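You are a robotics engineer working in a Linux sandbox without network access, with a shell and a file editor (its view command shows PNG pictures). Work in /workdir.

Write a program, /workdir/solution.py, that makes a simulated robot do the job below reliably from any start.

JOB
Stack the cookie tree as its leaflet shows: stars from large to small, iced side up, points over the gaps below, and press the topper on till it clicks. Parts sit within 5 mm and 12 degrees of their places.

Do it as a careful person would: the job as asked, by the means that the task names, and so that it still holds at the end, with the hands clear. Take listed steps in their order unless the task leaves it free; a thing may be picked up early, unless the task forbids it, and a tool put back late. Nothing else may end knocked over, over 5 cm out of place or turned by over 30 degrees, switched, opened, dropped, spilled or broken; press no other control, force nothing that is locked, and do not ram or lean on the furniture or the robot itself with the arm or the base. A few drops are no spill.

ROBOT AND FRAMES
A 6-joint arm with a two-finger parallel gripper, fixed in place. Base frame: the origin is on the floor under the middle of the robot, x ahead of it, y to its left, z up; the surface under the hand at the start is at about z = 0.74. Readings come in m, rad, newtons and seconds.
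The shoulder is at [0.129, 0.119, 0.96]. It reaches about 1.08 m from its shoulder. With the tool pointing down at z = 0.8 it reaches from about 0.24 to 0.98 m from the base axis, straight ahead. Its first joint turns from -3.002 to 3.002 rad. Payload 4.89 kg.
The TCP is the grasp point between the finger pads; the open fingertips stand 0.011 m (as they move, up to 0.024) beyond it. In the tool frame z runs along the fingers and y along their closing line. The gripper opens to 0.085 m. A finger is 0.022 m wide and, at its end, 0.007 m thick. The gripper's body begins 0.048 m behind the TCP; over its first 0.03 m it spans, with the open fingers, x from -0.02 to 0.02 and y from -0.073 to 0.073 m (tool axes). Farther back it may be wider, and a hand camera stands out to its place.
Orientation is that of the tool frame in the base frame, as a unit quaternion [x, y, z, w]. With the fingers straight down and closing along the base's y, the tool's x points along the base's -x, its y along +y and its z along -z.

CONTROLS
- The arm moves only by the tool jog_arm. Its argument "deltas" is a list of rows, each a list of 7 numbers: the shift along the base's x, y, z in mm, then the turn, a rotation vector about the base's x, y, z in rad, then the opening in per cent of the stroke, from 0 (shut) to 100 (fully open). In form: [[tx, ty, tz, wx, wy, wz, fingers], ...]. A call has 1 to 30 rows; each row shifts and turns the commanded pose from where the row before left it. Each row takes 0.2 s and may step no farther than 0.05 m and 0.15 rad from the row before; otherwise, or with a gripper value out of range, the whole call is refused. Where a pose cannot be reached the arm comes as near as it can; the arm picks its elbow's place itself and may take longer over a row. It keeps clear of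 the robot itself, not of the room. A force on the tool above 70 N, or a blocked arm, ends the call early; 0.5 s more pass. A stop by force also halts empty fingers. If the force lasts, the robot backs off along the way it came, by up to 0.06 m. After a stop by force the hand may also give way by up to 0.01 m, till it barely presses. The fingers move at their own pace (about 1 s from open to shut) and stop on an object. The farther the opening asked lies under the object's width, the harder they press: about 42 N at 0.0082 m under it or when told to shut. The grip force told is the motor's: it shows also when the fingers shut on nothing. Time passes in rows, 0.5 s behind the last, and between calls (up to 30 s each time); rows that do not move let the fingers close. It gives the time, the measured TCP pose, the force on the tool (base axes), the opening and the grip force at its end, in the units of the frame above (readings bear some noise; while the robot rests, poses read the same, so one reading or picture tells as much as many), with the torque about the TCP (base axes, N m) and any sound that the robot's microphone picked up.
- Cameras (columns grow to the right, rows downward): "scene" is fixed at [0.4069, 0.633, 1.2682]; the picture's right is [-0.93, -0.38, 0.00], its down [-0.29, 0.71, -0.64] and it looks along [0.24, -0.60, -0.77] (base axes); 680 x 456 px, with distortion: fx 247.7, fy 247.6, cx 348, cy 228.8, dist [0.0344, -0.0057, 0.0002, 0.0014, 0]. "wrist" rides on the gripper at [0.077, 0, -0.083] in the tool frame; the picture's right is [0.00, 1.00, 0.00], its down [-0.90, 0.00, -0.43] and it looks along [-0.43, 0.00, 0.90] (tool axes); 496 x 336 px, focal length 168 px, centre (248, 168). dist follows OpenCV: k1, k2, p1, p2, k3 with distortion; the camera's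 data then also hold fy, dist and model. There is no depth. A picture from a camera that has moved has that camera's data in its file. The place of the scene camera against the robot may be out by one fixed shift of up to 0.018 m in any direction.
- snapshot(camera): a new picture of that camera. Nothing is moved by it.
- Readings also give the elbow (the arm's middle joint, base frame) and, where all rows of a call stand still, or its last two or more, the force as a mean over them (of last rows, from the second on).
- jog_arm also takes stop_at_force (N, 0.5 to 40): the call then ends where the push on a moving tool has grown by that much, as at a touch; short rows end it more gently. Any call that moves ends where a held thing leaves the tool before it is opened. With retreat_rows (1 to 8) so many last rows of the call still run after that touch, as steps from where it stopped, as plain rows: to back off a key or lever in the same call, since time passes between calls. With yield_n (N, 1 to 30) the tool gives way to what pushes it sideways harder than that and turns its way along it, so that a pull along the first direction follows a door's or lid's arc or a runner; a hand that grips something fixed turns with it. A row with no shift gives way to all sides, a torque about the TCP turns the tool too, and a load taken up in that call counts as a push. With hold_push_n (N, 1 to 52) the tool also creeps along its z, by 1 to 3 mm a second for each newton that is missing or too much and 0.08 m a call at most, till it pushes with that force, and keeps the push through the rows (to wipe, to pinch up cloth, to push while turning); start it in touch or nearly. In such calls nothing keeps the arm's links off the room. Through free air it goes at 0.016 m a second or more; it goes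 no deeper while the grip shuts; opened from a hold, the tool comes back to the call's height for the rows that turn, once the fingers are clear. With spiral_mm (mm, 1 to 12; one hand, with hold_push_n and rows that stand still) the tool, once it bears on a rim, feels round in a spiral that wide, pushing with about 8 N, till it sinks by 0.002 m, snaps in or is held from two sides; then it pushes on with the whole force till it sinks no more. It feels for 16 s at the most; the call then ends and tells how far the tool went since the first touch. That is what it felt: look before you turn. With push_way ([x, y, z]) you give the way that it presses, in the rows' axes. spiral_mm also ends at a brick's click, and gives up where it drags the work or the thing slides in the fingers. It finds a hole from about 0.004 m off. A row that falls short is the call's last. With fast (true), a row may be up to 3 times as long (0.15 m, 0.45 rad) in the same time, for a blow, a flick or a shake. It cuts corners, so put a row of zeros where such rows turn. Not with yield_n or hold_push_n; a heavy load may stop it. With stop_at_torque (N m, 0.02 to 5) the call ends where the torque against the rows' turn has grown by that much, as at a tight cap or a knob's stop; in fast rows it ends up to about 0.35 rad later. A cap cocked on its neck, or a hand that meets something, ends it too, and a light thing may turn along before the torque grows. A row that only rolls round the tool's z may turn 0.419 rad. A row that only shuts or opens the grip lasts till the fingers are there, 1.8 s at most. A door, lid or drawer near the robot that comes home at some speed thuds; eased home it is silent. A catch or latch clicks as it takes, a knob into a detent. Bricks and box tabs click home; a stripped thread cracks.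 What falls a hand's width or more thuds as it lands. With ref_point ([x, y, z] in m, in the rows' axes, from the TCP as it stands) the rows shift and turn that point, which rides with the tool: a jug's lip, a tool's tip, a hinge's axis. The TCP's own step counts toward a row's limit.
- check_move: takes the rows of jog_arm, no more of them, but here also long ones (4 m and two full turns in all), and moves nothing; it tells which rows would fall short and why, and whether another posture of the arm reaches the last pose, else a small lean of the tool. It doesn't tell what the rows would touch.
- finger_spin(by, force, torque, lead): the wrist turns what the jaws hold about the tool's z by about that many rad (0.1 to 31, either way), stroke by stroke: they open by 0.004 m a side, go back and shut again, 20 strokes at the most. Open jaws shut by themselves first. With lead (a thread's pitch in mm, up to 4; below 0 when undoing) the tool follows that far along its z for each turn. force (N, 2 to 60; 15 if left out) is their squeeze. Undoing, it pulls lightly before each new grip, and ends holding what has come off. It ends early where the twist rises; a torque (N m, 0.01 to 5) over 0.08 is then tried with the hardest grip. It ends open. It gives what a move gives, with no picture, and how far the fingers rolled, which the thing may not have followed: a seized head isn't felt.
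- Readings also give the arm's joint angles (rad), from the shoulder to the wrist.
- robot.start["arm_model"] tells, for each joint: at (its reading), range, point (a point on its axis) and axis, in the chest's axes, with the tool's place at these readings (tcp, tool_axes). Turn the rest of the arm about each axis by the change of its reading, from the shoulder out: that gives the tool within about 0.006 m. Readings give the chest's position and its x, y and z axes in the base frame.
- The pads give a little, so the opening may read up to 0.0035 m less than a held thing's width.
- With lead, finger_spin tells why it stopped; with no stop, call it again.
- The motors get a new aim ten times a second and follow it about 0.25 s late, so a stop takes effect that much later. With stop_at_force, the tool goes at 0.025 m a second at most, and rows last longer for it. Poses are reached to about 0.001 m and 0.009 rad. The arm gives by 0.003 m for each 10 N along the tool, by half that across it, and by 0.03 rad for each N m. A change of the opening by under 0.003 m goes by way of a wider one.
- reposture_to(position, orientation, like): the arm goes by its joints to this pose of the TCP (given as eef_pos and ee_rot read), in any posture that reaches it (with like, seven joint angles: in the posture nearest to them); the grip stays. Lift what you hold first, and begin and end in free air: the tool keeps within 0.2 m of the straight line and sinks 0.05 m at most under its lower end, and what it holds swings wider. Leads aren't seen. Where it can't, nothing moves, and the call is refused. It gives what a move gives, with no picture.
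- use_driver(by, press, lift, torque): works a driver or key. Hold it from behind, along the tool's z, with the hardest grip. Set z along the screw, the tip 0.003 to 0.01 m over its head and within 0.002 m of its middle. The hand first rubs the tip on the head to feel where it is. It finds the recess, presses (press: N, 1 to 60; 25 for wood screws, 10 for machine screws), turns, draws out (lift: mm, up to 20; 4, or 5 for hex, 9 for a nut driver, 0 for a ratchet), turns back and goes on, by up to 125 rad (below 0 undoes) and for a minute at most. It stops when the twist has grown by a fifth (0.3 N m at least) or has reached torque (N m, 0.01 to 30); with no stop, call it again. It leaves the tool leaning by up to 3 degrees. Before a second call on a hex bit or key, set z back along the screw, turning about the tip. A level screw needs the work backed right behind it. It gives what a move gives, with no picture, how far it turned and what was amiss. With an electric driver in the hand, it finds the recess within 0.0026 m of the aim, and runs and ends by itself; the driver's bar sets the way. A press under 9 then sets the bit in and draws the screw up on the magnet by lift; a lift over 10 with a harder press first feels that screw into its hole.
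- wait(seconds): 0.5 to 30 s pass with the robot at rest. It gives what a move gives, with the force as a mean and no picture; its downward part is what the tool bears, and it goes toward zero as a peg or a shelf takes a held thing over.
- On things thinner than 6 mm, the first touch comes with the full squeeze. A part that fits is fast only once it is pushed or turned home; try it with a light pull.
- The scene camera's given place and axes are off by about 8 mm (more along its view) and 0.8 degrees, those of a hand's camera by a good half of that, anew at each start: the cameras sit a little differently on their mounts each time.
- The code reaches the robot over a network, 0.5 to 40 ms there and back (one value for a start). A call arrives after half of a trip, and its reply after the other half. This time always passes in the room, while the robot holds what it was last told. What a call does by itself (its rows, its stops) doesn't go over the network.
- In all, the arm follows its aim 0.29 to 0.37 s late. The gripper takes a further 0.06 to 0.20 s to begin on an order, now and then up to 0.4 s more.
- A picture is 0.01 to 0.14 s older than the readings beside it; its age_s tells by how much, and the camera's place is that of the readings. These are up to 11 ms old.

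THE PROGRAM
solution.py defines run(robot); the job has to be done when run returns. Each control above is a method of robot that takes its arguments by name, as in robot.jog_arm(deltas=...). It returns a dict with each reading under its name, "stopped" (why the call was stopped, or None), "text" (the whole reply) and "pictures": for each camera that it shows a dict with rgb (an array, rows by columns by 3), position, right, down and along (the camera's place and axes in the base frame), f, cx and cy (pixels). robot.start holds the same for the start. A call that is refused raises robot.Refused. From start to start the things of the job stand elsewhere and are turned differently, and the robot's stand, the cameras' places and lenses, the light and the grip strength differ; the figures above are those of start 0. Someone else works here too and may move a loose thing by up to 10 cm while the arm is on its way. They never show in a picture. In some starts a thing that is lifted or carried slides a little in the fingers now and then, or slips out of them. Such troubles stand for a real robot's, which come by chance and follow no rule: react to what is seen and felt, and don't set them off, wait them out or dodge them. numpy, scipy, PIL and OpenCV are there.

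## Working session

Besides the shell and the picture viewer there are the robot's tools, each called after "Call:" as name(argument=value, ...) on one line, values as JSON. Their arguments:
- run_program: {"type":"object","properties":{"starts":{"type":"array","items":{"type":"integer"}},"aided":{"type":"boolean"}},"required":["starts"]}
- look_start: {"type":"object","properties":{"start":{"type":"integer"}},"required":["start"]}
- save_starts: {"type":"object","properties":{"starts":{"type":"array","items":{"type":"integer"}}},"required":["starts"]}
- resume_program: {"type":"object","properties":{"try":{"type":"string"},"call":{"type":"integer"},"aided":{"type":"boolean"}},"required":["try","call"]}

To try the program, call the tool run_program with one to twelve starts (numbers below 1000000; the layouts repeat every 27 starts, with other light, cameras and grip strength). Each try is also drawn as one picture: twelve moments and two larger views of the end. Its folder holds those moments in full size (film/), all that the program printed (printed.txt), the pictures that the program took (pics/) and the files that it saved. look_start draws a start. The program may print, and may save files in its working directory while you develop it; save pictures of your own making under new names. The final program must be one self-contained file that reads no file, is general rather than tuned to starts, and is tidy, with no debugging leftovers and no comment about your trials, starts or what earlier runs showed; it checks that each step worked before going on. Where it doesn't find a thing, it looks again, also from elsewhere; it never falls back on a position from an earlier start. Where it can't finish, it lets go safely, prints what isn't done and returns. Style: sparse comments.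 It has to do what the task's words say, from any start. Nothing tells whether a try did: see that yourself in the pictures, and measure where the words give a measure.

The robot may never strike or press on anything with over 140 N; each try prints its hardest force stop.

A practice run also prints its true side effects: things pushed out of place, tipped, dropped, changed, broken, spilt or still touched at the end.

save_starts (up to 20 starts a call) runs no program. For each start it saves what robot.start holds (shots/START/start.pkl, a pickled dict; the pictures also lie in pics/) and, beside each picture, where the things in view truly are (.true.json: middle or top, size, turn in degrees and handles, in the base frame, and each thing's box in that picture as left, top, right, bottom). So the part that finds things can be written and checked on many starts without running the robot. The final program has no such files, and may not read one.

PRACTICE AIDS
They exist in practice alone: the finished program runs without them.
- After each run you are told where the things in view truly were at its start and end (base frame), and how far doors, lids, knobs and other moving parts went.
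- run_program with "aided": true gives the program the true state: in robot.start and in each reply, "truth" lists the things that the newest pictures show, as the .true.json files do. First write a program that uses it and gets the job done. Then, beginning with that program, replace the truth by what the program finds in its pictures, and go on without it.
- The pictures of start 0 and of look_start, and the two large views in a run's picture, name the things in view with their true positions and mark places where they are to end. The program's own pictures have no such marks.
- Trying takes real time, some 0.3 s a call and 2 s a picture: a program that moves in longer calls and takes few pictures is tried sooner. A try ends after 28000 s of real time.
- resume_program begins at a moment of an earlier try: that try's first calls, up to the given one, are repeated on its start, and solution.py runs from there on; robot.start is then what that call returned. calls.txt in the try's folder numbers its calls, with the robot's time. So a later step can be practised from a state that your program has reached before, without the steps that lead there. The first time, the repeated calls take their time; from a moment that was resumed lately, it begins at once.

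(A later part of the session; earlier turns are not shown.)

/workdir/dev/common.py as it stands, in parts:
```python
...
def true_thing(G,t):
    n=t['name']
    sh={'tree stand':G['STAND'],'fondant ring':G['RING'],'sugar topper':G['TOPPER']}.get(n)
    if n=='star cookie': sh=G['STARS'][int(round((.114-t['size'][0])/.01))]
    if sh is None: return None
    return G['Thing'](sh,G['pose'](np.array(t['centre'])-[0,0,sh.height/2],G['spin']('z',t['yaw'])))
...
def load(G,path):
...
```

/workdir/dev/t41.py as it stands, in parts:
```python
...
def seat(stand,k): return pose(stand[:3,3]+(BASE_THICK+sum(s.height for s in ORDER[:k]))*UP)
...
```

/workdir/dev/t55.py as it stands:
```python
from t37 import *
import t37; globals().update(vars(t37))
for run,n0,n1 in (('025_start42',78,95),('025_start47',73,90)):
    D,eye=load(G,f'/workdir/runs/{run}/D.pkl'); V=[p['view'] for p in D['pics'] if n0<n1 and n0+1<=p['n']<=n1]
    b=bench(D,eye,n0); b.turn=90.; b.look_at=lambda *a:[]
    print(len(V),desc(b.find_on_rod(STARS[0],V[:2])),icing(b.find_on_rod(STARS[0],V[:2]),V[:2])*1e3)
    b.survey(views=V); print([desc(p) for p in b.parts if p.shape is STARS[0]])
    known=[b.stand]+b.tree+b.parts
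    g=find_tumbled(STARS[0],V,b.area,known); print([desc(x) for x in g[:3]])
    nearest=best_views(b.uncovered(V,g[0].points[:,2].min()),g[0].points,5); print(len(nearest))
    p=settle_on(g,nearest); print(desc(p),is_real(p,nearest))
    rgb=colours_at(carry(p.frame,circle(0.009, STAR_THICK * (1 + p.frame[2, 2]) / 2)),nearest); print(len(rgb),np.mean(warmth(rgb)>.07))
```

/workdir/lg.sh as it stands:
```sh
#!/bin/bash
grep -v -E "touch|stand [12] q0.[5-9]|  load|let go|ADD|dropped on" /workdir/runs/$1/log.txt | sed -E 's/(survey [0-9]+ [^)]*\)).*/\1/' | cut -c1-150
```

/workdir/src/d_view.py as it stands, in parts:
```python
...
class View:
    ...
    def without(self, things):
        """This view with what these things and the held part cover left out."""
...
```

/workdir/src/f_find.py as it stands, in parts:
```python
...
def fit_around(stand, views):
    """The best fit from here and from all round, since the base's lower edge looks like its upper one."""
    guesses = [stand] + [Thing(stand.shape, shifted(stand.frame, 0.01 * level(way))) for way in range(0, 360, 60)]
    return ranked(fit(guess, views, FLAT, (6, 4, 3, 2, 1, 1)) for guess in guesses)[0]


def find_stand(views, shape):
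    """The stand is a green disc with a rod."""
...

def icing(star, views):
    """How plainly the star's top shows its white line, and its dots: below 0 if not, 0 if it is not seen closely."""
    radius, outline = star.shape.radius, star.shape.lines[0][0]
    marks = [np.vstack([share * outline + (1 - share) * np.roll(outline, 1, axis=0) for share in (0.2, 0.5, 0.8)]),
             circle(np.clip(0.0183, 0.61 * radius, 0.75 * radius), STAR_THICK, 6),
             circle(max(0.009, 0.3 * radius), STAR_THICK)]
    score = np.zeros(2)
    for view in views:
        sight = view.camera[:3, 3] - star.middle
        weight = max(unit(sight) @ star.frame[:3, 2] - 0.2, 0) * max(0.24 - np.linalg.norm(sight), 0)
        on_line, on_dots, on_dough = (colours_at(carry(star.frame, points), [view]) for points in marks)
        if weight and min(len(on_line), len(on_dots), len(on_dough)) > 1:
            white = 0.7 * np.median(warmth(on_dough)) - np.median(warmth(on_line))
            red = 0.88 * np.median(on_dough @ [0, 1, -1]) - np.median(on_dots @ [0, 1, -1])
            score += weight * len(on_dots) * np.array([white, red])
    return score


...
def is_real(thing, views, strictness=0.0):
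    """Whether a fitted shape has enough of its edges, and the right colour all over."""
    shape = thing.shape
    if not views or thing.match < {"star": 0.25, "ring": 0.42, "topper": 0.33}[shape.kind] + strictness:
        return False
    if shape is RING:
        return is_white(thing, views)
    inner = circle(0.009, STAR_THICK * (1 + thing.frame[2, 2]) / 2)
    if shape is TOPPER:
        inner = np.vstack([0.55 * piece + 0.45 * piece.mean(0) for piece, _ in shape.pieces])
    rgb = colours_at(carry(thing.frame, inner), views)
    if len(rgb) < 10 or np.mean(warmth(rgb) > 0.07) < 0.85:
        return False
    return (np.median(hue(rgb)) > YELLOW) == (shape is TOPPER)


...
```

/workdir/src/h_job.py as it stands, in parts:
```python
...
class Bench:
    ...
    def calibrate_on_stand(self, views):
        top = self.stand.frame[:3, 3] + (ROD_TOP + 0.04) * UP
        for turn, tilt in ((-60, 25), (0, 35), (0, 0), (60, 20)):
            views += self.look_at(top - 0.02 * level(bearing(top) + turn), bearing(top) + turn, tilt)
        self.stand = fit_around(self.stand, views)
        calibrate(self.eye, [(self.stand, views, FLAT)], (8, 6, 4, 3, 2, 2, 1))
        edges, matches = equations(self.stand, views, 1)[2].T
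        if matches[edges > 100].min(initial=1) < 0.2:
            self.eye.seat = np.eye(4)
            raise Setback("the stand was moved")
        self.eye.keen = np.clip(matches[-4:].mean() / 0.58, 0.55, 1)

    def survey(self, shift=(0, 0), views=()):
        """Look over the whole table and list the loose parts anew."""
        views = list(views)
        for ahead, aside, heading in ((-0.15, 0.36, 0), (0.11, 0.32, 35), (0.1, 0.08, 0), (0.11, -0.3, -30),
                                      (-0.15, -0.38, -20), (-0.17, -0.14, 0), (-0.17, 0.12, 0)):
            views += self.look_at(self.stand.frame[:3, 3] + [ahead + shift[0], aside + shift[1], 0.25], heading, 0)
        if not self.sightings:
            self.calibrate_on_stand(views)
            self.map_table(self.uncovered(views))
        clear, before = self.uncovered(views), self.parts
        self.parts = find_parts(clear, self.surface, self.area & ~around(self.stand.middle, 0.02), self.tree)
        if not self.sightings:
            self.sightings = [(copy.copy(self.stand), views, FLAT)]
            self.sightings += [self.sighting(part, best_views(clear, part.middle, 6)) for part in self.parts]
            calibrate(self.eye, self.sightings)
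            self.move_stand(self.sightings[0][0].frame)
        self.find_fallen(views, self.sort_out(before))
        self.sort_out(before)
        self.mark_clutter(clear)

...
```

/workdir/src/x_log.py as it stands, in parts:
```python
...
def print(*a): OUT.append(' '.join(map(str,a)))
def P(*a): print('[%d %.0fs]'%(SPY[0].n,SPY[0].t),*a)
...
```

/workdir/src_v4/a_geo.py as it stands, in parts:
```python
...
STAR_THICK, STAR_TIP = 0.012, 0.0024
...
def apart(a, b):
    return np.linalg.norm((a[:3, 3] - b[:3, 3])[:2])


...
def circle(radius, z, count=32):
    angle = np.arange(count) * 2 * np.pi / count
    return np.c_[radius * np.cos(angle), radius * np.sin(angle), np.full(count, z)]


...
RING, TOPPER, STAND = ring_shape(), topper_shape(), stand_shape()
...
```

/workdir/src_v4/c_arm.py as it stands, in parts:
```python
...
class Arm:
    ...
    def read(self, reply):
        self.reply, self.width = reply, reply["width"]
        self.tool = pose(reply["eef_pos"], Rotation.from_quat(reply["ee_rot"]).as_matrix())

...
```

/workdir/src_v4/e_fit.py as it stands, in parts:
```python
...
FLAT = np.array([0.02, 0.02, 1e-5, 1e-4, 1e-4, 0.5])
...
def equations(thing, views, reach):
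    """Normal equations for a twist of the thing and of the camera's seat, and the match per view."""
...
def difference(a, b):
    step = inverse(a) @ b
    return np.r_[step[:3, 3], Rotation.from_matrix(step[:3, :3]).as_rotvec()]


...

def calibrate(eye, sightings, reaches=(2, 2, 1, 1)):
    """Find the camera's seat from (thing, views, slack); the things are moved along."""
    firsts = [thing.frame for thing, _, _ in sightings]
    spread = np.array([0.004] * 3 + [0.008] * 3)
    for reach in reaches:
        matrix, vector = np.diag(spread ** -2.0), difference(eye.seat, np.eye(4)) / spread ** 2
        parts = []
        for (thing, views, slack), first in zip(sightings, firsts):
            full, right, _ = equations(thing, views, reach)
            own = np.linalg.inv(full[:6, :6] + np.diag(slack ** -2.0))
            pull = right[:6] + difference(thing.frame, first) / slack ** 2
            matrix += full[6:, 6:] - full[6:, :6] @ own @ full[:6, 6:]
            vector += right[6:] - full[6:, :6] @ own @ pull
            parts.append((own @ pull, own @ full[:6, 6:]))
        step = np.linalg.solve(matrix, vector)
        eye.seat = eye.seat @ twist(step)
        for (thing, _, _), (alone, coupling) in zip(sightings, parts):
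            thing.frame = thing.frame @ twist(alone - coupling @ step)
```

```bash
cd /workdir && python - <<'E'
s=open('src/f_find.py').read()
s=s.replace('''             circle(max(0.009, 0.3 * radius), STAR_THICK)]''','''             bare_dough(star.shape, STAR_THICK)]''')
s=s.replace('''    inner = circle(0.009, STAR_THICK * (1 + thing.frame[2, 2]) / 2)''','''    inner = bare_dough(shape, STAR_THICK * (1 + thing.frame[2, 2]) / 2)''')
s=s.replace('''def icing(star''','''def bare_dough(shape, z):
    return circle(max(0.009, 0.3 * shape.radius), z)


def icing(star''')
open('src/f_find.py','w').write(s)
E
OMP_NUM_THREADS=1 python dev/t55.py 2>/dev/null | grep -v "^[0-9]* [0-9n]*$" | cut -c1-100; for r in 45 49 41 46; do echo == $r; ./lg.sh 025_start$r | grep -B2 -A5 Trying | head -16; done; grep -h "tree surplus" runs/02[45]*/log.txt | cut -d] -f2
```

```text
9 114s(0.584,0.133,0.7791 l0 q0.79) [14.6459  0.8504]
['114s(0.584,0.133,0.7789 l0 q0.80)']
['114s(0.860,-0.096,0.9160 l107 q0.00)', '114s(0.859,-0.095,0.9158 l103 q0.00)', '114s(0.858,-0.096,
0
114s(0.860,-0.096,0.9160 l107 q0.00) False
== 45
Trying again: the stand was moved.
[48 80s] keen 0.90
[48 80s] survey 17 r(0.420,0.158,0.7409 l3 q0.93)
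[54 103s]   take r(0.629,0.299,0.7480 l0 q0.95) TRUE d[-0.  0.  1.] tilt 0 size 24
[60 111s]   fetched True style 34 24 1 ang [ 22. -34.  -0.] w 0.0235 off [-0.2  0.   0.1]
[78 146s]   inspect True 1 r(0.549,0.069,0.7617 l1 q0.83) q0.83 dyaw -5.1 dz 0.7
== 49
Trying again: the stand was moved.
Trying again: the stand was moved.
[72 124s] keen 0.67
[72 124s] survey 17 r(0.869,0.494,0.7413 l3 q1.15)
[79 149s]   take r(0.780,-0.419,0.7400 l0 q0.93) TRUE d[-0. -0.  1.] tilt 0 size 24
[86 159s]   fetched True style 34 24 1 ang [-36. -34.  -0.] w 0.0233 off [-0.4  0.   0.1]
[102 192s]   inspect True 1 r(0.603,0.058,0.7618 l1 q1.12) q1.12 dyaw 1.1 dz 0.8
== 41
[151 306s]   fetched True style 20 51 1 ang [ -4. -20.  -0.] w 0.0508 off [0.  0.  0.3]
   [152] ['stopped in row 10: the held thing left the tool'] F[-0.6, 1.4, -0.4] w0.0446 z0.9744
Trying again: stopped in row 10: the held thing left the tool.
[160 320s]   inspect False 2 94s(0.682,0.143,0.8170 l0 q0.17) q0.17 dyaw 1.4 dz -1.0
[174 344s] survey 12 94s(0.833,0.020,0.7481 l0 q0.89)
[180 360s]   take 94s(0.834,0.020,0.7480 l0 q0.94) TRUE d[-0.  0. -0.] tilt 0 size 94
[185 368s]   fetched True style 20 51 1 ang [ 16. -20.   0.] w 0.0508 off [0.  0.  0.5]
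[200 397s]   inspect True 1 94s(0.682,0.143,0.8186 l0 q0.67) q0.67 dyaw -0.7 dz 0.6
== 46
[162 313s]   fetched True style 20 51 1 ang [  3. -20.  -0.] w 0.0510 off [0.9 0.  0.1]
   [163] ['stopped in row 7: the held thing left the tool'] F[-0.3, 0.1, 0.5] w0.0420 z0.9142
Trying again: stopped in row 7: the held thing left the tool.
[171 328s]   inspect False 2 94s(0.732,0.203,0.8165 l0 q0.11) q0.11 dyaw -20.9 dz -1.5
[185 351s] survey 12 94s(0.746,0.011,0.7484 l0 q0.85)
[191 365s]   take 94s(0.747,0.010,0.7480 l0 q0.89) TRUE d[ 1.  0. -0.] tilt 0 size 94
[199 375s]   fetched True style 20 51 1 ang [ 18. -20.  -0.] w 0.0507 off [0.8 0.  0.6]
[214 403s]   inspect True 1 94s(0.732,0.203,0.8183 l0 q0.58) q0.58 dyaw 0.2 dz 0.3
   tree surplus 0 turn 90 -0(0)
   tree surplus 0 turn 90 0(0) -0(0) 1(0) -0(1) 2(-1) -0(0) 1(0) -0(?)
   tree surplus 0 turn 90 -0(0) -0(0) -0(0) 0(0) -1(0) -1(0) 1(0) 0(?)
   tree surplus 0 turn 90 -0(0) -0(0) 0(0) 0(0) -1(0) -1(0) 1(0) 0(?)
   tree surplus 0 turn 90 -0(0) -0(0) -0(0) 1(0) -1(0) -1(0) 1(0) 0(?)
   tree surplus 0 turn 90 1(1)
   tree surplus 0 turn 90 1(1) 0(-1) -0(0) -2(-1) 0(0) -2(0) 1(0) -0(?)
   tree surplus 0 turn 90 -0(0) -0(-1) 0(0) -1(0) 0(1) -0(0) 2(1) 0(?)
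   tree surplus 0 turn 90 1(0) 0(0) -1(1) -0(0) -1(0) 0(0) 2(0) -0(?)
   tree surplus 0 turn 90 0(0)
   tree surplus 0 turn 90 0(0) 0(-1) -0(-1) -0(-1) -2(-1) -1(-1) 0(0) 1(?)
   tree surplus 0 turn 90 -0(0) -1(0) 0(0) -0(0) 1(4) 1(1) 0(-1) -1(?)
   tree surplus 0 turn 90 -0(0)
   tree surplus 0 turn 90 -0(0) -0(0) 0(0) -1(0) -1(0) -1(0) 1(0) -0(?)
   tree surplus 0 turn 90 0(-1) -0(0) 0(0) 0(1) -0(0) -1(-1) 1(0) 0(?)
   tree surplus 0 turn 90 0(0) -0(0) -0(0)
   tree surplus 0 turn 90 -0(0) -0(0) -0(-1) 0(0) -1(0) 1(0) 1(0) -1(?)
   tree surplus 0 turn 90 -0(0) -0(0) -0(0) 1(0) -1(0) -1(-1) 1(0) -0(?)
   tree surplus 0 turn 90 -0(0)
   tree surplus 0 turn 90 -1(0) -1(0) -0(-1) -1(-1) -0(0) 0(1) 0(0) 0(?)
   tree surplus 0 turn 90 0(0) -0(0) -0(0)
   tree surplus 0 turn 90 -1(0) 0(0) -1(0) 1(1) -0(0) -0(0) 1(0) -0(?)
   tree surplus 0 turn 90 0(0)
   tree surplus 0 turn 90 0(0) -0(0) 1(0) -0(0) -1(0) 0(0) -1(0) -0(?)
   tree surplus 0 turn 90 -1(0) -1(0) -0(0) -0(0) -1(1) -0(-1) 1(0) -0(0)
```

```bash
cd /workdir && cat > dev/t57.py <<'E'
from t37 import *
import t37; globals().update(vars(t37))
D,eye=load(G,'/workdir/runs/025_start49/D.pkl'); P=D['pics']
print([(p['n'],*[tuple(t['centre'][:2]) for t in p['truth'] if 'stand' in t['name']]) for p in P[:36:3]])
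tr=[t for t in P[30]['truth'] if 'stand' in t['name']][0]; S=true_thing(G,tr); err=lambda s:((s.frame-S.frame)[:2,3]*1e3).round(1)
final=eye.seat.copy(); print(difference(np.eye(4),final)*1e3)
for k in (0,12,24):
    eye.seat=np.eye(4); eye.keen=1
    s=find_stand([P[k]['view'].without([])],STAND); print(err(s),'%.2f'%s.match)
    views=[p['view'] for p in P[k+1:k+12]]; s=fit_around(s,views); print('  ',err(s))
    calibrate(eye,[(s,views,FLAT)],(8, 6, 4, 3, 2, 2, 1)); print('  ',err(s),equations(s,views,1)[2].T.round(2),difference(final,eye.seat)*1e3)
E
OMP_NUM_THREADS=1 python dev/t57.py
```

```text
[(2, (0.681, 0.047)), (8, (0.604, 0.058)), (14, (0.604, 0.058)), (20, (0.604, 0.058)), (26, (0.604, 0.058)), (32, (0.604, 0.058)), (38, (0.604, 0.058)), (44, (0.604, 0.058)), (50, (0.604, 0.058)), (56, (0.604, 0.058)), (62, (0.604, 0.058)), (68, (0.604, 0.058))]
[-3.3398 -9.4262 -4.2283 -6.1365 -2.8204  0.0702]
[83.6 -6.7] 0.52
   [83.7 -6.1]
   [82.7 -5.3] [[231.   274.    35.   147.    76.    76.   262.   261.   192.   243.  ]
 [  0.66   0.05   0.03   0.06   0.08   0.07   0.03   0.03   0.04   0.04]] [ 4.7705  7.101   3.5975  1.7493  2.006  -0.4488]
[6.5 3.9] 0.57
   [7.5 3.7]
   [1.5 1.9] [[229.   269.    39.   150.    79.    75.   260.   266.   190.   242.  ]
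 [  0.63   0.51   0.59   0.59   0.74   0.67   0.35   0.5    0.53   0.21]] [ 2.392   3.617   0.2441  2.5329  1.3444 -1.1152]
[6.8 4. ] 0.59
   [7.6 3.8]
   [1.6 1.9] [[230.   266.    40.   150.    82.    74.   260.   264.   191.   242.  ]
 [  0.63   0.52   0.58   0.6    0.73   0.71   0.33   0.5    0.51   0.22]] [ 2.2027  3.34    0.1906  1.8077  2.0215 -0.9519]
```

```bash
cd /workdir && cat > dev/t58.py <<'E'
from t37 import *
import t37; globals().update(vars(t37))
for f in sorted(glob.glob('/workdir/runs/02[45]*/D.pkl'))[int(sys.argv[1])::2]:
    D,eye=load(G,f); P=D['pics']; k=max(i for i,p in enumerate(P) if p['stage'][-1]=='calibrate_on_stand')-11
    S=true_thing(G,[t for t in P[k+9]['truth'] if 'stand' in t['name']][0]); final=eye.seat.copy(); out=[]
    views=[p['view'] for p in P[k+1:k+12]]
    for R in ((8,6,4,3,2,2,1),(10,10,8,8,6,6,4,4,3,3,2,2,2,1,1),(12,)*4+(8,)*4+(5,)*4+(3,)*4+(2,)*4+(1,)*3):
        eye.seat=np.eye(4); eye.keen=1
        s=fit_around(find_stand([P[k]['view'].without([])],STAND),views)
        calibrate(eye,[(s,views,FLAT)],R); e,m=equations(s,views,1)[2].T
        out.append('%.1f %.1f m%.2f k%.2f'%(apart(s.frame,S.frame)*1e3,np.linalg.norm(difference(final,eye.seat)[:3])*1e3,m[e>100].min(),m[-4:].mean()/.58))
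    print(f[18:-6],' | '.join(out),(difference(np.eye(4),final)*1e3).round()[:3])
E
(OMP_NUM_THREADS=1 python dev/t58.py 0 & OMP_NUM_THREADS=1 python dev/t58.py 1; wait) | sort
```

```text
start28 1.1 1.4 m0.44 k0.82 | 0.2 1.5 m0.49 k0.86 | 0.2 1.5 m0.49 k0.86 [ 3.  1. -7.]
start29 1.4 2.3 m0.48 k0.87 | 1.3 2.3 m0.50 k0.88 | 1.4 2.4 m0.49 k0.88 [ 0. -2.  1.]
start30 1.1 1.3 m0.47 k0.89 | 1.1 1.2 m0.47 k0.89 | 1.1 1.2 m0.47 k0.89 [ 2.  2. -2.]
start32 2.0 4.5 m0.30 k0.61 | 1.2 1.4 m0.38 k0.73 | 1.1 1.3 m0.38 k0.74 [  4.  -0. -12.]
start34 0.8 1.4 m0.46 k0.85 | 0.6 0.6 m0.45 k0.87 | 0.8 0.6 m0.46 k0.88 [-2. -4. -3.]
start35 1.6 4.3 m0.22 k0.86 | 1.4 0.7 m0.52 k0.91 | 1.3 0.6 m0.52 k0.91 [-0.  1. 12.]
start37 0.4 1.2 m0.34 k0.70 | 0.5 1.3 m0.33 k0.70 | 0.5 1.2 m0.34 k0.71 [ 3.  4. -4.]
start38 1.1 2.6 m0.28 k0.84 | 0.4 1.0 m0.44 k0.86 | 0.4 0.9 m0.44 k0.86 [-7. -2. 10.]
start39 0.7 1.8 m0.39 k0.73 | 0.5 1.8 m0.39 k0.74 | 0.5 1.8 m0.39 k0.74 [1. 5. 5.]
start40 0.9 1.4 m0.49 k0.91 | 1.0 1.6 m0.48 k0.92 | 1.1 1.6 m0.49 k0.92 [ 1.  3. -2.]
start41 1.4 1.4 m0.47 k0.84 | 1.3 1.4 m0.47 k0.84 | 1.3 1.4 m0.46 k0.84 [ 3.  2. -1.]
start42 1.4 1.1 m0.35 k0.65 | 0.4 1.7 m0.34 k0.73 | 0.5 1.7 m0.34 k0.72 [ 2.  4. -9.]
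start44 0.7 1.6 m0.56 k1.00 | 0.9 2.0 m0.57 k1.00 | 1.0 2.1 m0.57 k1.01 [ 1. -0.  8.]
start45 0.4 1.7 m0.49 k0.89 | 0.5 1.7 m0.50 k0.90 | 0.5 1.8 m0.50 k0.91 [-1. -0.  1.]
start46 1.2 2.0 m0.54 k0.96 | 0.6 1.6 m0.54 k0.96 | 0.8 1.8 m0.55 k0.96 [ 5.  2. -8.]
start47 1.2 1.8 m0.39 k0.74 | 1.0 1.9 m0.38 k0.73 | 1.1 1.9 m0.38 k0.73 [3. 4. 2.]
start48 0.5 2.0 m0.45 k0.85 | 0.6 2.1 m0.48 k0.86 | 0.6 2.1 m0.48 k0.86 [-2.  3.  1.]
start49 2.5 4.0 m0.22 k0.67 | 1.2 1.4 m0.50 k0.92 | 1.2 1.5 m0.51 k0.92 [-3. -9. -4.]
```

```bash
cd /workdir && python - <<'E'
s=open('src/h_job.py').read()
s=s.replace("[(self.stand, views, FLAT)], (8, 6, 4, 3, 2, 2, 1))","[(self.stand, views, FLAT)], np.repeat((12, 8, 5, 3, 2, 1), 4))")
s=s.replace("            calibrate(self.eye, self.sightings)\n","            calibrate(self.eye, self.sightings, np.repeat((2, 1), 4))\n")
open('src/h_job.py','w').write(s)
s=open('src/e_fit.py').read()
s=s.replace("def calibrate(eye, sightings, reaches=(2, 2, 1, 1)):","def calibrate(eye, sightings, reaches):")
open('src/e_fit.py','w').write(s)
E
(OMP_NUM_THREADS=1 python dev/t51.py 024_start{32,37,28} 025_start49 & OMP_NUM_THREADS=1 python dev/t51.py 024_start{30,35,38} 025_start39; wait) | sort; ./mk.sh x_log.py; rm -rf src_v4; cp -r src src_v4; rm -rf runs/01[0-9]*/D.pkl runs/0*/pics
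```

```text
024_start28 15 stand [-0.6 -0.1] part mean [-0.1 -0.1  0.1] first [-0.2 -0.2  0.3] rms xy 0.46 max 0.7
024_start30 15 stand [-1.3 -0.2] part mean [-0.3  0.2  0.3] first [-0.2  0.2  0.3] rms xy 0.62 max 1.2
024_start32 15 stand [-0.1 -1.2] part mean [-0.4 -0.1  0.4] first [-0.3 -0.1  0.5] rms xy 0.74 max 1.4
024_start35 14 stand [-1.4 -0.7] part mean [-0.3 -0.1  0.3] first [-0.3 -0.5  0.4] rms xy 0.63 max 1.0
024_start37 15 stand [-0.1  0.4] part mean [-0.   0.3  0.3] first [-0.2  0.3  0.4] rms xy 0.50 max 0.9
024_start38 14 stand [-0.6  0.1] part mean [-0.1  0.2  0.3] first [-0.2  0.1  0.4] rms xy 0.55 max 0.9
025_start39 15 stand [-0.8  0. ] part mean [-0.5  0.1  0.2] first [-0.7  0.1  0.4] rms xy 0.72 max 1.2
025_start49 16 stand [-1.2 -0.8] part mean [-0.2 -0.1  0.2] first [-0.1 -0.   0.3] rms xy 0.54 max 1.0
```

Call:
run_program(starts=[42,47,50,51,52,53,31,33,43,27], aided=true)

```text
start 42: the program ran to its end; ended at 891 s after 496 calls; force stops 0; side effects: none; picture: runs/026_start42/film.png
truly, at the start (base frame, m): tree stand middle [0.584, 0.134, 0.849], turned 0.0 degrees; fondant ring middle [0.73, 0.461, 0.753], turned -49.0 degrees; star cookie middle [0.731, 0.548, 0.751], turned -176.0 degrees; fondant ring middle [0.511, 0.526, 0.751], turned 160.0 degrees; star cookie middle [0.42, -0.056, 0.746], turned -44.0 degrees; fondant ring middle [0.641, 0.509, 0.753], turned 172.0 degrees; star cookie middle [0.725, -0.09, 0.754], turned -49.0 degrees; fondant ring middle [0.42, 0.211, 0.745], turned -149.0 degrees; star cookie middle [0.728, 0.318, 0.754], turned 3.0 degrees; fondant ring middle [0.469, 0.171, 0.745], turned 29.0 degrees; star cookie middle [0.632, -0.292, 0.752], turned 169.0 degrees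; fondant ring middle [0.623, -0.098, 0.753], turned -71.0 degrees; star cookie middle [0.412, 0.463, 0.746], turned -34.0 degrees; fondant ring middle [0.61, -0.178, 0.753], turned -14.0 degrees; star cookie middle [0.628, 0.331, 0.754], turned -37.0 degrees; fondant ring middle [0.625, -0.017, 0.753], turned 147.0 degrees
truly, at the end (base frame, m): tree stand middle [0.584, 0.134, 0.849], turned 0.0 degrees; star cookie middle [0.585, 0.135, 0.779], turned 150.0 degrees; star cookie middle [0.585, 0.135, 0.802], turned -60.0 degrees; star cookie middle [0.585, 0.135, 0.824], turned -30.0 degrees; star cookie middle [0.585, 0.134, 0.847], turned -1.0 degrees; star cookie middle [0.585, 0.134, 0.87], turned -150.0 degrees; star cookie middle [0.584, 0.134, 0.893], turned -60.0 degrees; star cookie middle [0.584, 0.134, 0.916], turned -90.0 degrees; fondant ring middle [0.585, 0.134, 0.927], turned 172.0 degrees; star cookie middle [0.584, 0.134, 0.939], turned -118.0 degrees; sugar topper middle [0.584, 0.134, 0.97], turned -90.0 degrees
Trying again: stopped in row 22: the held thing left the tool.
[496 891s] END 17 cpu 51

start 47: the program ran to its end; ended at 830 s after 438 calls; force stops 0; side effects: none; picture: runs/026_start47/film.png
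truly, at the start (base frame, m): tree stand middle [0.569, 0.182, 0.849], turned -93.0 degrees; fondant ring middle [0.58, 0.448, 0.753], turned 82.0 degrees; star cookie middle [0.793, 0.574, 0.754], turned -118.0 degrees; fondant ring middle [0.59, 0.335, 0.753], turned 132.0 degrees; star cookie middle [0.409, -0.023, 0.746], turned -99.0 degrees; fondant ring middle [0.455, 0.441, 0.745], turned -127.0 degrees; star cookie middle [0.657, 0.008, 0.754], turned 158.0 degrees; fondant ring middle [0.738, 0.217, 0.745], turned -19.0 degrees; star cookie middle [0.724, 0.409, 0.754], turned -133.0 degrees; fondant ring middle [0.685, 0.255, 0.745], turned 153.0 degrees; star cookie middle [0.817, -0.132, 0.751], turned 140.0 degrees; fondant ring middle [0.541, -0.081, 0.753], turned 69.0 degrees; star cookie middle [0.66, 0.645, 0.746], turned 158.0 degrees; fondant ring middle [0.734, 0.124, 0.745], turned -106.0 degrees; star cookie middle [0.403, 0.515, 0.746], turned 75.0 degrees; fondant ring middle [0.599, -0.132, 0.753], turned -158.0 degrees
truly, at the end (base frame, m): tree stand middle [0.569, 0.182, 0.849], turned -93.0 degrees; star cookie middle [0.569, 0.181, 0.779], turned -150.0 degrees; star cookie middle [0.569, 0.181, 0.802], turned -120.0 degrees; star cookie middle [0.57, 0.181, 0.824], turned 151.0 degrees; star cookie middle [0.569, 0.181, 0.847], turned -120.0 degrees; star cookie middle [0.568, 0.181, 0.87], turned 150.0 degrees; star cookie middle [0.568, 0.181, 0.893], turned 117.0 degrees; star cookie middle [0.569, 0.181, 0.916], turned 31.0 degrees; star cookie middle [0.569, 0.181, 0.939], turned 0.0 degrees; sugar topper middle [0.569, 0.182, 0.97], turned -90.0 degrees
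[438 830s] END 17 cpu 52

start 50: the program ran to its end; ended at 893 s after 462 calls; force stops 0; side effects: none; picture: runs/026_start50/film.png
truly, at the start (base frame, m): tree stand middle [0.7, 0.24, 0.849], turned -90.0 degrees; fondant ring middle [0.717, 0.485, 0.753], turned -54.0 degrees; star cookie middle [0.859, 0.63, 0.753], turned 122.0 degrees; fondant ring middle [0.538, 0.479, 0.745], turned 45.0 degrees; star cookie middle [0.847, -0.11, 0.754], turned 94.0 degrees; fondant ring middle [0.897, 0.369, 0.753], turned 163.0 degrees; star cookie middle [0.711, -0.171, 0.751], turned -173.0 degrees; fondant ring middle [0.799, 0.392, 0.753], turned -16.0 degrees; star cookie middle [0.509, 0.279, 0.746], turned -147.0 degrees; fondant ring middle [0.672, 0.137, 0.75], turned -12.0 degrees; star cookie middle [0.469, 0.016, 0.746], turned 154.0 degrees; fondant ring middle [0.58, 0.122, 0.745], turned -147.0 degrees; star cookie middle [0.808, 0.487, 0.754], turned 97.0 degrees; fondant ring middle [0.813, 0.202, 0.745], turned 98.0 degrees; star cookie middle [0.665, 0.594, 0.754], turned -15.0 degrees; fondant ring middle [0.631, -0.006, 0.753], turned -1.0 degrees
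truly, at the end (base frame, m): tree stand middle [0.7, 0.24, 0.849], turned -90.0 degrees; star cookie middle [0.7, 0.24, 0.779], turned 90.0 degrees; star cookie middle [0.7, 0.24, 0.802], turned 119.0 degrees; fondant ring middle [0.7, 0.24, 0.881], turned 90.0 degrees; star cookie middle [0.7, 0.239, 0.824], turned -150.0 degrees; star cookie middle [0.7, 0.24, 0.847], turned -180.0 degrees; fondant ring middle [0.672, 0.158, 0.745], turned -58.0 degrees; star cookie middle [0.7, 0.24, 0.87], turned 150.0 degrees; star cookie middle [0.7, 0.24, 0.893], turned 120.0 degrees; fondant ring middle [0.699, 0.24, 0.904], turned -7.0 degrees; star cookie middle [0.699, 0.24, 0.916], turned -30.0 degrees; star cookie middle [0.885, 0.236, 0.746], turned -174.0 degrees; sugar topper middle [0.832, 0.159, 0.755], turned 153.0 degrees; pastry board middle [0.755, -0.005, 0.744], turned -90.0 degrees
Trying again: stopped in row 8: the held thing left the tool.
Not done: no ring was found within reach. Not on the tree: ring, 44 mm star, topper.
[462 893s] END 14 cpu 71

start 51: the program ran to its end; ended at 896 s after 485 calls; force stops 0; side effects: none; picture: runs/026_start51/film.png
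truly, at the start (base frame, m): tree stand middle [0.714, 0.183, 0.849], turned -90.0 degrees; fondant ring middle [0.662, 0.31, 0.753], turned 15.0 degrees; star cookie middle [0.792, 0.548, 0.754], turned 24.0 degrees; fondant ring middle [0.599, 0.554, 0.751], turned 57.0 degrees; star cookie middle [0.832, -0.184, 0.754], turned -75.0 degrees; fondant ring middle [0.832, 0.239, 0.745], turned -50.0 degrees; star cookie middle [0.846, 0.039, 0.754], turned 100.0 degrees; fondant ring middle [0.595, 0.118, 0.745], turned -30.0 degrees; star cookie middle [0.779, 0.37, 0.754], turned 168.0 degrees; fondant ring middle [0.692, -0.246, 0.745], turned -86.0 degrees; star cookie middle [0.717, -0.14, 0.754], turned 11.0 degrees; fondant ring middle [0.566, 0.247, 0.745], turned 60.0 degrees; star cookie middle [0.65, 0.397, 0.754], turned -173.0 degrees; fondant ring middle [0.6, -0.108, 0.753], turned -154.0 degrees; star cookie middle [0.493, 0.275, 0.746], turned 41.0 degrees; fondant ring middle [0.677, 0.031, 0.753], turned -79.0 degrees
truly, at the end (base frame, m): tree stand middle [0.755, 0.183, 0.849], turned -89.0 degrees; star cookie middle [0.754, 0.183, 0.779], turned -30.0 degrees; star cookie middle [0.755, 0.184, 0.802], turned -60.0 degrees; star cookie middle [0.755, 0.183, 0.824], turned 90.0 degrees; star cookie middle [0.755, 0.183, 0.847], turned 119.0 degrees; star cookie middle [0.755, 0.183, 0.87], turned 29.0 degrees; star cookie middle [0.754, 0.183, 0.893], turned 180.0 degrees; star cookie middle [0.755, 0.183, 0.916], turned 30.0 degrees; star cookie middle [0.755, 0.183, 0.939], turned 0.0 degrees; sugar topper middle [0.755, 0.183, 0.97], turned 90.0 degrees; pastry board middle [0.745, -0.054, 0.744], turned -88.0 degrees; pastry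 board middle [0.755, 0.435, 0.744], turned -90.0 degrees
Trying again: the stand was moved.
[485 896s] END 17 cpu 53

start 52: the program ran to its end; ended at 1536 s after 837 calls; force stops 0; side effects: none; picture: runs/026_start52/film.png
truly, at the start (base frame, m): tree stand middle [0.796, 0.099, 0.849], turned -87.0 degrees; fondant ring middle [0.838, 0.464, 0.753], turned 86.0 degrees; star cookie middle [0.995, 0.464, 0.754], turned -62.0 degrees; fondant ring middle [0.625, 0.034, 0.745], turned 127.0 degrees; star cookie middle [0.957, -0.3, 0.753], turned -100.0 degrees; fondant ring middle [0.887, 0.463, 0.753], turned 155.0 degrees; star cookie middle [0.952, -0.114, 0.754], turned -40.0 degrees; fondant ring middle [0.776, 0.271, 0.753], turned -161.0 degrees; star cookie middle [0.954, 0.056, 0.746], turned -77.0 degrees; fondant ring middle [0.67, 0.21, 0.745], turned 96.0 degrees; star cookie middle [0.825, -0.24, 0.754], turned 9.0 degrees; fondant ring middle [0.574, -0.222, 0.745], turned 120.0 degrees; star cookie middle [0.71, 0.435, 0.754], turned -42.0 degrees; fondant ring middle [0.614, -0.112, 0.745], turned 5.0 degrees; star cookie middle [0.529, 0.184, 0.746], turned -41.0 degrees; fondant ring middle [0.606, -0.296, 0.745], turned 98.0 degrees
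truly, at the end (base frame, m): tree stand middle [0.796, 0.099, 0.849], turned -87.0 degrees; star cookie middle [0.796, 0.098, 0.779], turned -90.0 degrees; star cookie middle [0.796, 0.098, 0.802], turned -60.0 degrees; star cookie middle [0.796, 0.099, 0.824], turned -30.0 degrees; fondant ring middle [0.797, 0.099, 0.927], turned -170.0 degrees; star cookie middle [0.796, 0.099, 0.847], turned -120.0 degrees; star cookie middle [0.797, 0.099, 0.87], turned 30.0 degrees; fondant ring middle [0.797, 0.099, 0.881], turned 173.0 degrees; star cookie middle [0.796, 0.099, 0.893], turned -58.0 degrees; fondant ring middle [0.796, 0.1, 0.904], turned 37.0 degrees; star cookie middle [0.797, 0.099, 0.916], turned -90.0 degrees; star cookie middle [0.797, 0.099, 0.939], turned 120.0 degrees; sugar topper middle [0.796, 0.099, 0.97], turned 90.0 degrees
Trying again: the fingers missed the 74 mm star.
Trying again: the 74 mm star is not where it was.
Trying again: the ring is not where it was.
Trying again: the fingers met something on the way down.
[837 1536s] END 17 cpu 92

start 53: the program ran to its end; ended at 974 s after 508 calls; force stops 0; side effects: none; picture: runs/026_start53/film.png
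truly, at the start (base frame, m): tree stand middle [0.752, 0.171, 0.849], turned -90.0 degrees; fondant ring middle [0.606, 0.623, 0.745], turned -82.0 degrees; star cookie middle [0.979, 0.48, 0.752], turned 167.0 degrees; fondant ring middle [0.662, 0.292, 0.751], turned 172.0 degrees; star cookie middle [0.96, -0.141, 0.753], turned -177.0 degrees; fondant ring middle [0.927, 0.162, 0.745], turned -162.0 degrees; star cookie middle [0.88, 0.015, 0.754], turned -37.0 degrees; fondant ring middle [0.694, 0.448, 0.753], turned -6.0 degrees; star cookie middle [0.82, 0.523, 0.754], turned 94.0 degrees; fondant ring middle [0.564, 0.02, 0.745], turned -11.0 degrees; star cookie middle [0.724, -0.187, 0.754], turned 95.0 degrees; fondant ring middle [0.651, -0.188, 0.751], turned -131.0 degrees; star cookie middle [0.764, 0.378, 0.754], turned -36.0 degrees; fondant ring middle [0.677, -0.006, 0.753], turned -70.0 degrees; star cookie middle [0.572, 0.381, 0.746], turned 5.0 degrees; fondant ring middle [0.55, -0.039, 0.745], turned 99.0 degrees
truly, at the end (base frame, m): tree stand middle [0.752, 0.171, 0.849], turned -90.0 degrees; star cookie middle [0.752, 0.17, 0.779], turned 150.0 degrees; star cookie middle [0.752, 0.17, 0.802], turned -120.0 degrees; star cookie middle [0.752, 0.17, 0.824], turned -30.0 degrees; star cookie middle [0.752, 0.17, 0.847], turned -1.0 degrees; star cookie middle [0.752, 0.17, 0.87], turned 147.0 degrees; star cookie middle [0.752, 0.17, 0.893], turned -61.0 degrees; star cookie middle [0.752, 0.171, 0.916], turned -30.0 degrees; star cookie middle [0.752, 0.17, 0.939], turned -60.0 degrees; sugar topper middle [0.752, 0.171, 0.97], turned -90.0 degrees
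Trying again: stopped in row 8: the held thing left the tool.
[508 974s] END 17 cpu 64

start 31: the program ran to its end; ended at 1026 s after 550 calls; force stops 0; side effects: none; picture: runs/026_start31/film.png
truly, at the start (base frame, m): tree stand middle [0.7, 0.19, 0.849], turned -90.0 degrees; fondant ring middle [0.629, 0.569, 0.753], turned -37.0 degrees; star cookie middle [0.884, 0.566, 0.754], turned 101.0 degrees; fondant ring middle [0.491, 0.318, 0.745], turned 77.0 degrees; star cookie middle [0.886, -0.157, 0.754], turned -134.0 degrees; fondant ring middle [0.537, 0.262, 0.745], turned -170.0 degrees; star cookie middle [0.858, 0.066, 0.754], turned 8.0 degrees; fondant ring middle [0.59, 0.239, 0.745], turned -41.0 degrees; star cookie middle [0.737, 0.399, 0.754], turned -50.0 degrees; fondant ring middle [0.554, -0.159, 0.745], turned 122.0 degrees; star cookie middle [0.725, -0.14, 0.754], turned 9.0 degrees; fondant ring middle [0.484, -0.151, 0.745], turned -31.0 degrees; star cookie middle [0.567, 0.147, 0.746], turned 76.0 degrees; fondant ring middle [0.854, 0.216, 0.745], turned -118.0 degrees; star cookie middle [0.873, 0.366, 0.754], turned 16.0 degrees; fondant ring middle [0.632, -0.197, 0.75], turned -170.0 degrees
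truly, at the end (base frame, m): tree stand middle [0.7, 0.19, 0.849], turned -90.0 degrees; star cookie middle [0.7, 0.189, 0.779], turned 90.0 degrees; star cookie middle [0.701, 0.19, 0.802], turned -120.0 degrees; star cookie middle [0.701, 0.19, 0.824], turned 30.0 degrees; star cookie middle [0.701, 0.19, 0.847], turned -60.0 degrees; star cookie middle [0.701, 0.19, 0.87], turned 30.0 degrees; star cookie middle [0.701, 0.19, 0.893], turned 59.0 degrees; fondant ring middle [0.7, 0.19, 0.927], turned -112.0 degrees; star cookie middle [0.701, 0.19, 0.916], turned -30.0 degrees; fondant ring middle [0.701, 0.19, 0.904], turned -98.0 degrees; star cookie middle [0.7, 0.19, 0.939], turned 120.0 degrees; sugar topper middle [0.7, 0.19, 0.97], turned -90.0 degrees
Trying again: stopped in row 8: the held thing left the tool.
Trying again: the 74 mm star is not where it was.
[550 1026s] END 17 cpu 68

start 33: the program ran to its end; ended at 849 s after 476 calls; force stops 0; side effects: none; picture: runs/026_start33/film.png
truly, at the start (base frame, m): tree stand middle [0.622, 0.184, 0.849], turned 88.0 degrees; fondant ring middle [0.752, 0.525, 0.753], turned 82.0 degrees; star cookie middle [0.593, 0.431, 0.753], turned 164.0 degrees; fondant ring middle [0.901, 0.63, 0.745], turned -49.0 degrees; star cookie middle [0.605, -0.202, 0.746], turned 128.0 degrees; fondant ring middle [0.606, 0.325, 0.753], turned 84.0 degrees; star cookie middle [0.794, 0.019, 0.754], turned -92.0 degrees; fondant ring middle [0.8, 0.633, 0.745], turned 128.0 degrees; star cookie middle [0.867, 0.178, 0.746], turned 13.0 degrees; fondant ring middle [0.916, -0.163, 0.753], turned -38.0 degrees; star cookie middle [0.783, -0.209, 0.751], turned 20.0 degrees; fondant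 ring middle [0.832, -0.082, 0.753], turned 45.0 degrees; star cookie middle [0.9, 0.278, 0.751], turned 178.0 degrees; fondant ring middle [0.885, 0.027, 0.753], turned 160.0 degrees; star cookie middle [0.718, 0.444, 0.754], turned 84.0 degrees; fondant ring middle [0.596, 0.07, 0.745], turned 104.0 degrees
truly, at the end (base frame, m): tree stand middle [0.622, 0.184, 0.849], turned 88.0 degrees; star cookie middle [0.622, 0.184, 0.779], turned 150.0 degrees; star cookie middle [0.621, 0.184, 0.802], turned 180.0 degrees; star cookie middle [0.623, 0.184, 0.824], turned -90.0 degrees; star cookie middle [0.622, 0.183, 0.847], turned -1.0 degrees; star cookie middle [0.621, 0.184, 0.87], turned 29.0 degrees; star cookie middle [0.621, 0.184, 0.893], turned -180.0 degrees; star cookie middle [0.622, 0.184, 0.916], turned 90.0 degrees; fondant ring middle [0.622, 0.184, 0.927], turned 109.0 degrees; star cookie middle [0.622, 0.184, 0.939], turned -180.0 degrees; sugar topper middle [0.622, 0.184, 0.97], turned -90.0 degrees
Trying again: the 44 mm star is not where it was.
[476 849s] END 17 cpu 52

start 43: the program ran to its end; ended at 906 s after 482 calls; force stops 0; side effects: none; picture: runs/026_start43/film.png
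truly, at the start (base frame, m): tree stand middle [0.557, 0.082, 0.849], turned -88.0 degrees; fondant ring middle [0.623, 0.394, 0.753], turned 95.0 degrees; star cookie middle [0.783, 0.458, 0.754], turned 85.0 degrees; fondant ring middle [0.673, 0.296, 0.753], turned 20.0 degrees; star cookie middle [0.767, -0.281, 0.754], turned 156.0 degrees; fondant ring middle [0.688, 0.11, 0.745], turned -91.0 degrees; star cookie middle [0.73, -0.085, 0.754], turned -37.0 degrees; fondant ring middle [0.513, 0.268, 0.753], turned -178.0 degrees; star cookie middle [0.757, 0.283, 0.754], turned -79.0 degrees; fondant ring middle [0.516, 0.193, 0.75], turned 160.0 degrees; star cookie middle [0.402, -0.086, 0.746], turned -156.0 degrees; fondant ring middle [0.603, -0.177, 0.753], turned 55.0 degrees; star cookie middle [0.409, 0.35, 0.746], turned -66.0 degrees; fondant ring middle [0.568, -0.343, 0.745], turned -164.0 degrees; star cookie middle [0.674, 0.521, 0.746], turned 92.0 degrees; fondant ring middle [0.396, 0.073, 0.745], turned 96.0 degrees
truly, at the end (base frame, m): tree stand middle [0.557, 0.082, 0.849], turned -88.0 degrees; star cookie middle [0.556, 0.082, 0.779], turned 30.0 degrees; star cookie middle [0.556, 0.082, 0.802], turned 180.0 degrees; fondant ring middle [0.556, 0.082, 0.927], turned -169.0 degrees; star cookie middle [0.557, 0.082, 0.824], turned -30.0 degrees; star cookie middle [0.556, 0.082, 0.847], turned -60.0 degrees; fondant ring middle [0.556, 0.082, 0.904], turned -125.0 degrees; star cookie middle [0.556, 0.082, 0.87], turned -90.0 degrees; star cookie middle [0.557, 0.082, 0.893], turned -121.0 degrees; star cookie middle [0.556, 0.082, 0.916], turned 30.0 degrees; fondant ring middle [0.556, 0.082, 0.881], turned -52.0 degrees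; star cookie middle [0.557, 0.082, 0.939], turned 60.0 degrees; sugar topper middle [0.557, 0.082, 0.97], turned 90.0 degrees
Trying again: the fingers missed the ring.
[482 906s] END 17 cpu 56

start 27: the program ran to its end; ended at 861 s after 461 calls; force stops 0; side effects: none; picture: runs/026_start27/film.png
truly, at the start (base frame, m): tree stand middle [0.688, 0.242, 0.849], turned 73.0 degrees; fondant ring middle [0.538, 0.403, 0.745], turned -68.0 degrees; star cookie middle [0.89, 0.529, 0.754], turned -176.0 degrees; fondant ring middle [0.82, 0.215, 0.745], turned -80.0 degrees; star cookie middle [0.915, -0.162, 0.754], turned -141.0 degrees; fondant ring middle [0.664, 0.678, 0.745], turned -15.0 degrees; star cookie middle [0.892, 0.107, 0.752], turned -18.0 degrees; fondant ring middle [0.665, 0.618, 0.753], turned 112.0 degrees; star cookie middle [0.884, 0.412, 0.754], turned -14.0 degrees; fondant ring middle [0.587, 0.44, 0.745], turned 71.0 degrees; star cookie middle [0.784, -0.124, 0.754], turned 8.0 degrees; fondant ring middle [0.767, -0.046, 0.753], turned 57.0 degrees; star cookie middle [0.563, 0.529, 0.746], turned 22.0 degrees; fondant ring middle [0.612, -0.05, 0.745], turned 66.0 degrees; star cookie middle [0.731, 0.685, 0.746], turned 17.0 degrees; fondant ring middle [0.587, -0.14, 0.745], turned 144.0 degrees
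truly, at the end (base frame, m): tree stand middle [0.688, 0.242, 0.849], turned 73.0 degrees; star cookie middle [0.688, 0.241, 0.779], turned -150.0 degrees; star cookie middle [0.688, 0.242, 0.802], turned -120.0 degrees; star cookie middle [0.689, 0.242, 0.824], turned -30.0 degrees; star cookie middle [0.687, 0.242, 0.847], turned -60.0 degrees; star cookie middle [0.687, 0.241, 0.87], turned 31.0 degrees; star cookie middle [0.687, 0.241, 0.893], turned 0.0 degrees; star cookie middle [0.688, 0.241, 0.916], turned -30.0 degrees; star cookie middle [0.687, 0.242, 0.939], turned -59.0 degrees; sugar topper middle [0.688, 0.242, 0.97], turned 90.0 degrees
[461 861s] END 17 cpu 56
```

```bash
cd /workdir; ./lg.sh 026_start50 | grep -E "survey|PUSH|Try|Not" | tail -14; grep "survey" runs/026_start50/log.txt | head -1 | tr ')' '\n' | grep "r(" | tr '\n' ' '; echo; echo; ./lg.sh 026_start52 | grep -v -E "inspect True|keen" | cut -c1-110 | awk '/Trying/{c=4} c>0{print;c--}' | head -50; ./lg.sh 026_start43 | grep -B1 -A2 Trying
```

```text
[24 42s] survey 17 r(0.897,0.368,0.7498 l7 q1.03)
Trying again: stopped in row 8: the held thing left the tool.
[302 579s] survey 7 r(0.897,0.369,0.7481 l7 q1.01)
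[407 782s]   PUSH? r(0.671,0.158,0.7400 l0 q0.96)
[421 808s] survey 3 r(0.672,0.158,0.7406 l7 q0.94)
[425 818s]   PUSH? r(0.671,0.158,0.7400 l0 q0.92)
[439 844s] survey 3 r(0.672,0.159,0.7402 l7 q0.94)
[443 854s]   PUSH? r(0.671,0.158,0.7400 l0 q0.93)
[457 880s] survey 3 r(0.671,0.158,0.7401 l4 q0.93)
[461 888s]   PUSH? r(0.671,0.158,0.7400 l0 q0.93)
Not done: no ring was found within reach. Not on the tree: ring, 44 mm star, topper.
[24 42s] survey 17 r(0.897,0.368,0.7498 l7 q1.03  r(0.814,0.202,0.7415 l12 q0.95  r(0.716,0.485,0.7499 l8 q0.95  r(0.538,0.479,0.7420 l7 q0.93  r(0.671,0.134,0.7454 l24 q0.91  r(0.799,0.391,0.7503 l6 q0.90  r(0.630,-0.007,0.7501 l5 q0.89  r(0.580,0.122,0.7414 l5 q0.86  topper(0.833,0.136,0.7523 l77 q0.58 

Trying again: the fingers missed the 74 mm star.
Trying again: the 74 mm star is not where it was.
[280 519s]   take 74s(0.884,-0.219,0.7480 l0 q1.04) TRUE d[ 0. -0.  0.] tilt 0 size 74
[285 527s]   fetched True style 34 74 1 ang [-22. -34.   0.] w 0.0737 off [-0.   0.   0.4]
[309 574s]   take r(0.775,0.271,0.7480 l0 q1.13) TRUE d[-1. -0.  1.] tilt 0 size 24
Trying again: the ring is not where it was.
[410 755s]   take r(0.574,-0.222,0.7400 l0 q1.07) TRUE d[ 0. -0.  0.] tilt 0 size 24
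[418 765s]   fetched True style 20 24 1 ang [-19. -20.  -0.] w 0.0240 off [0.7 0.  0.1]
[442 804s]   take 44s(0.808,-0.092,0.7480 l0 q1.05) 
Trying again: the fingers met something on the way down.
[610 1147s]   tree surplus 0 turn 90 0(0) 0(0) -0(0) 0(0)
[616 1161s]   take r(0.637,-0.050,0.7400 l0 q1.04) TRUE d[0. 1. 1.] tilt 0 size 24
[622 1170s]   fetched True style 27 24 1 ang [ -8. -27.   0.] w 0.0240 off [-0.8  0.  -0.1]
   [290] ["out of reach, approached as far as the arm can: row 1 (row 1: the arm would meet the robot's body; short by 0.032 m and 0.0 rad)"] F[0.5, -
Trying again: the fingers missed the ring.
[301 587s]   take r(0.396,0.073,0.7400 l0 q0.85) TRUE d[0. 0. 0.] tilt 0 size 24
[306 595s]   fetched True style 27 24 1 ang [164. -28.   5.] w 0.0224 off [ 4.9  0.  -3.6]
```

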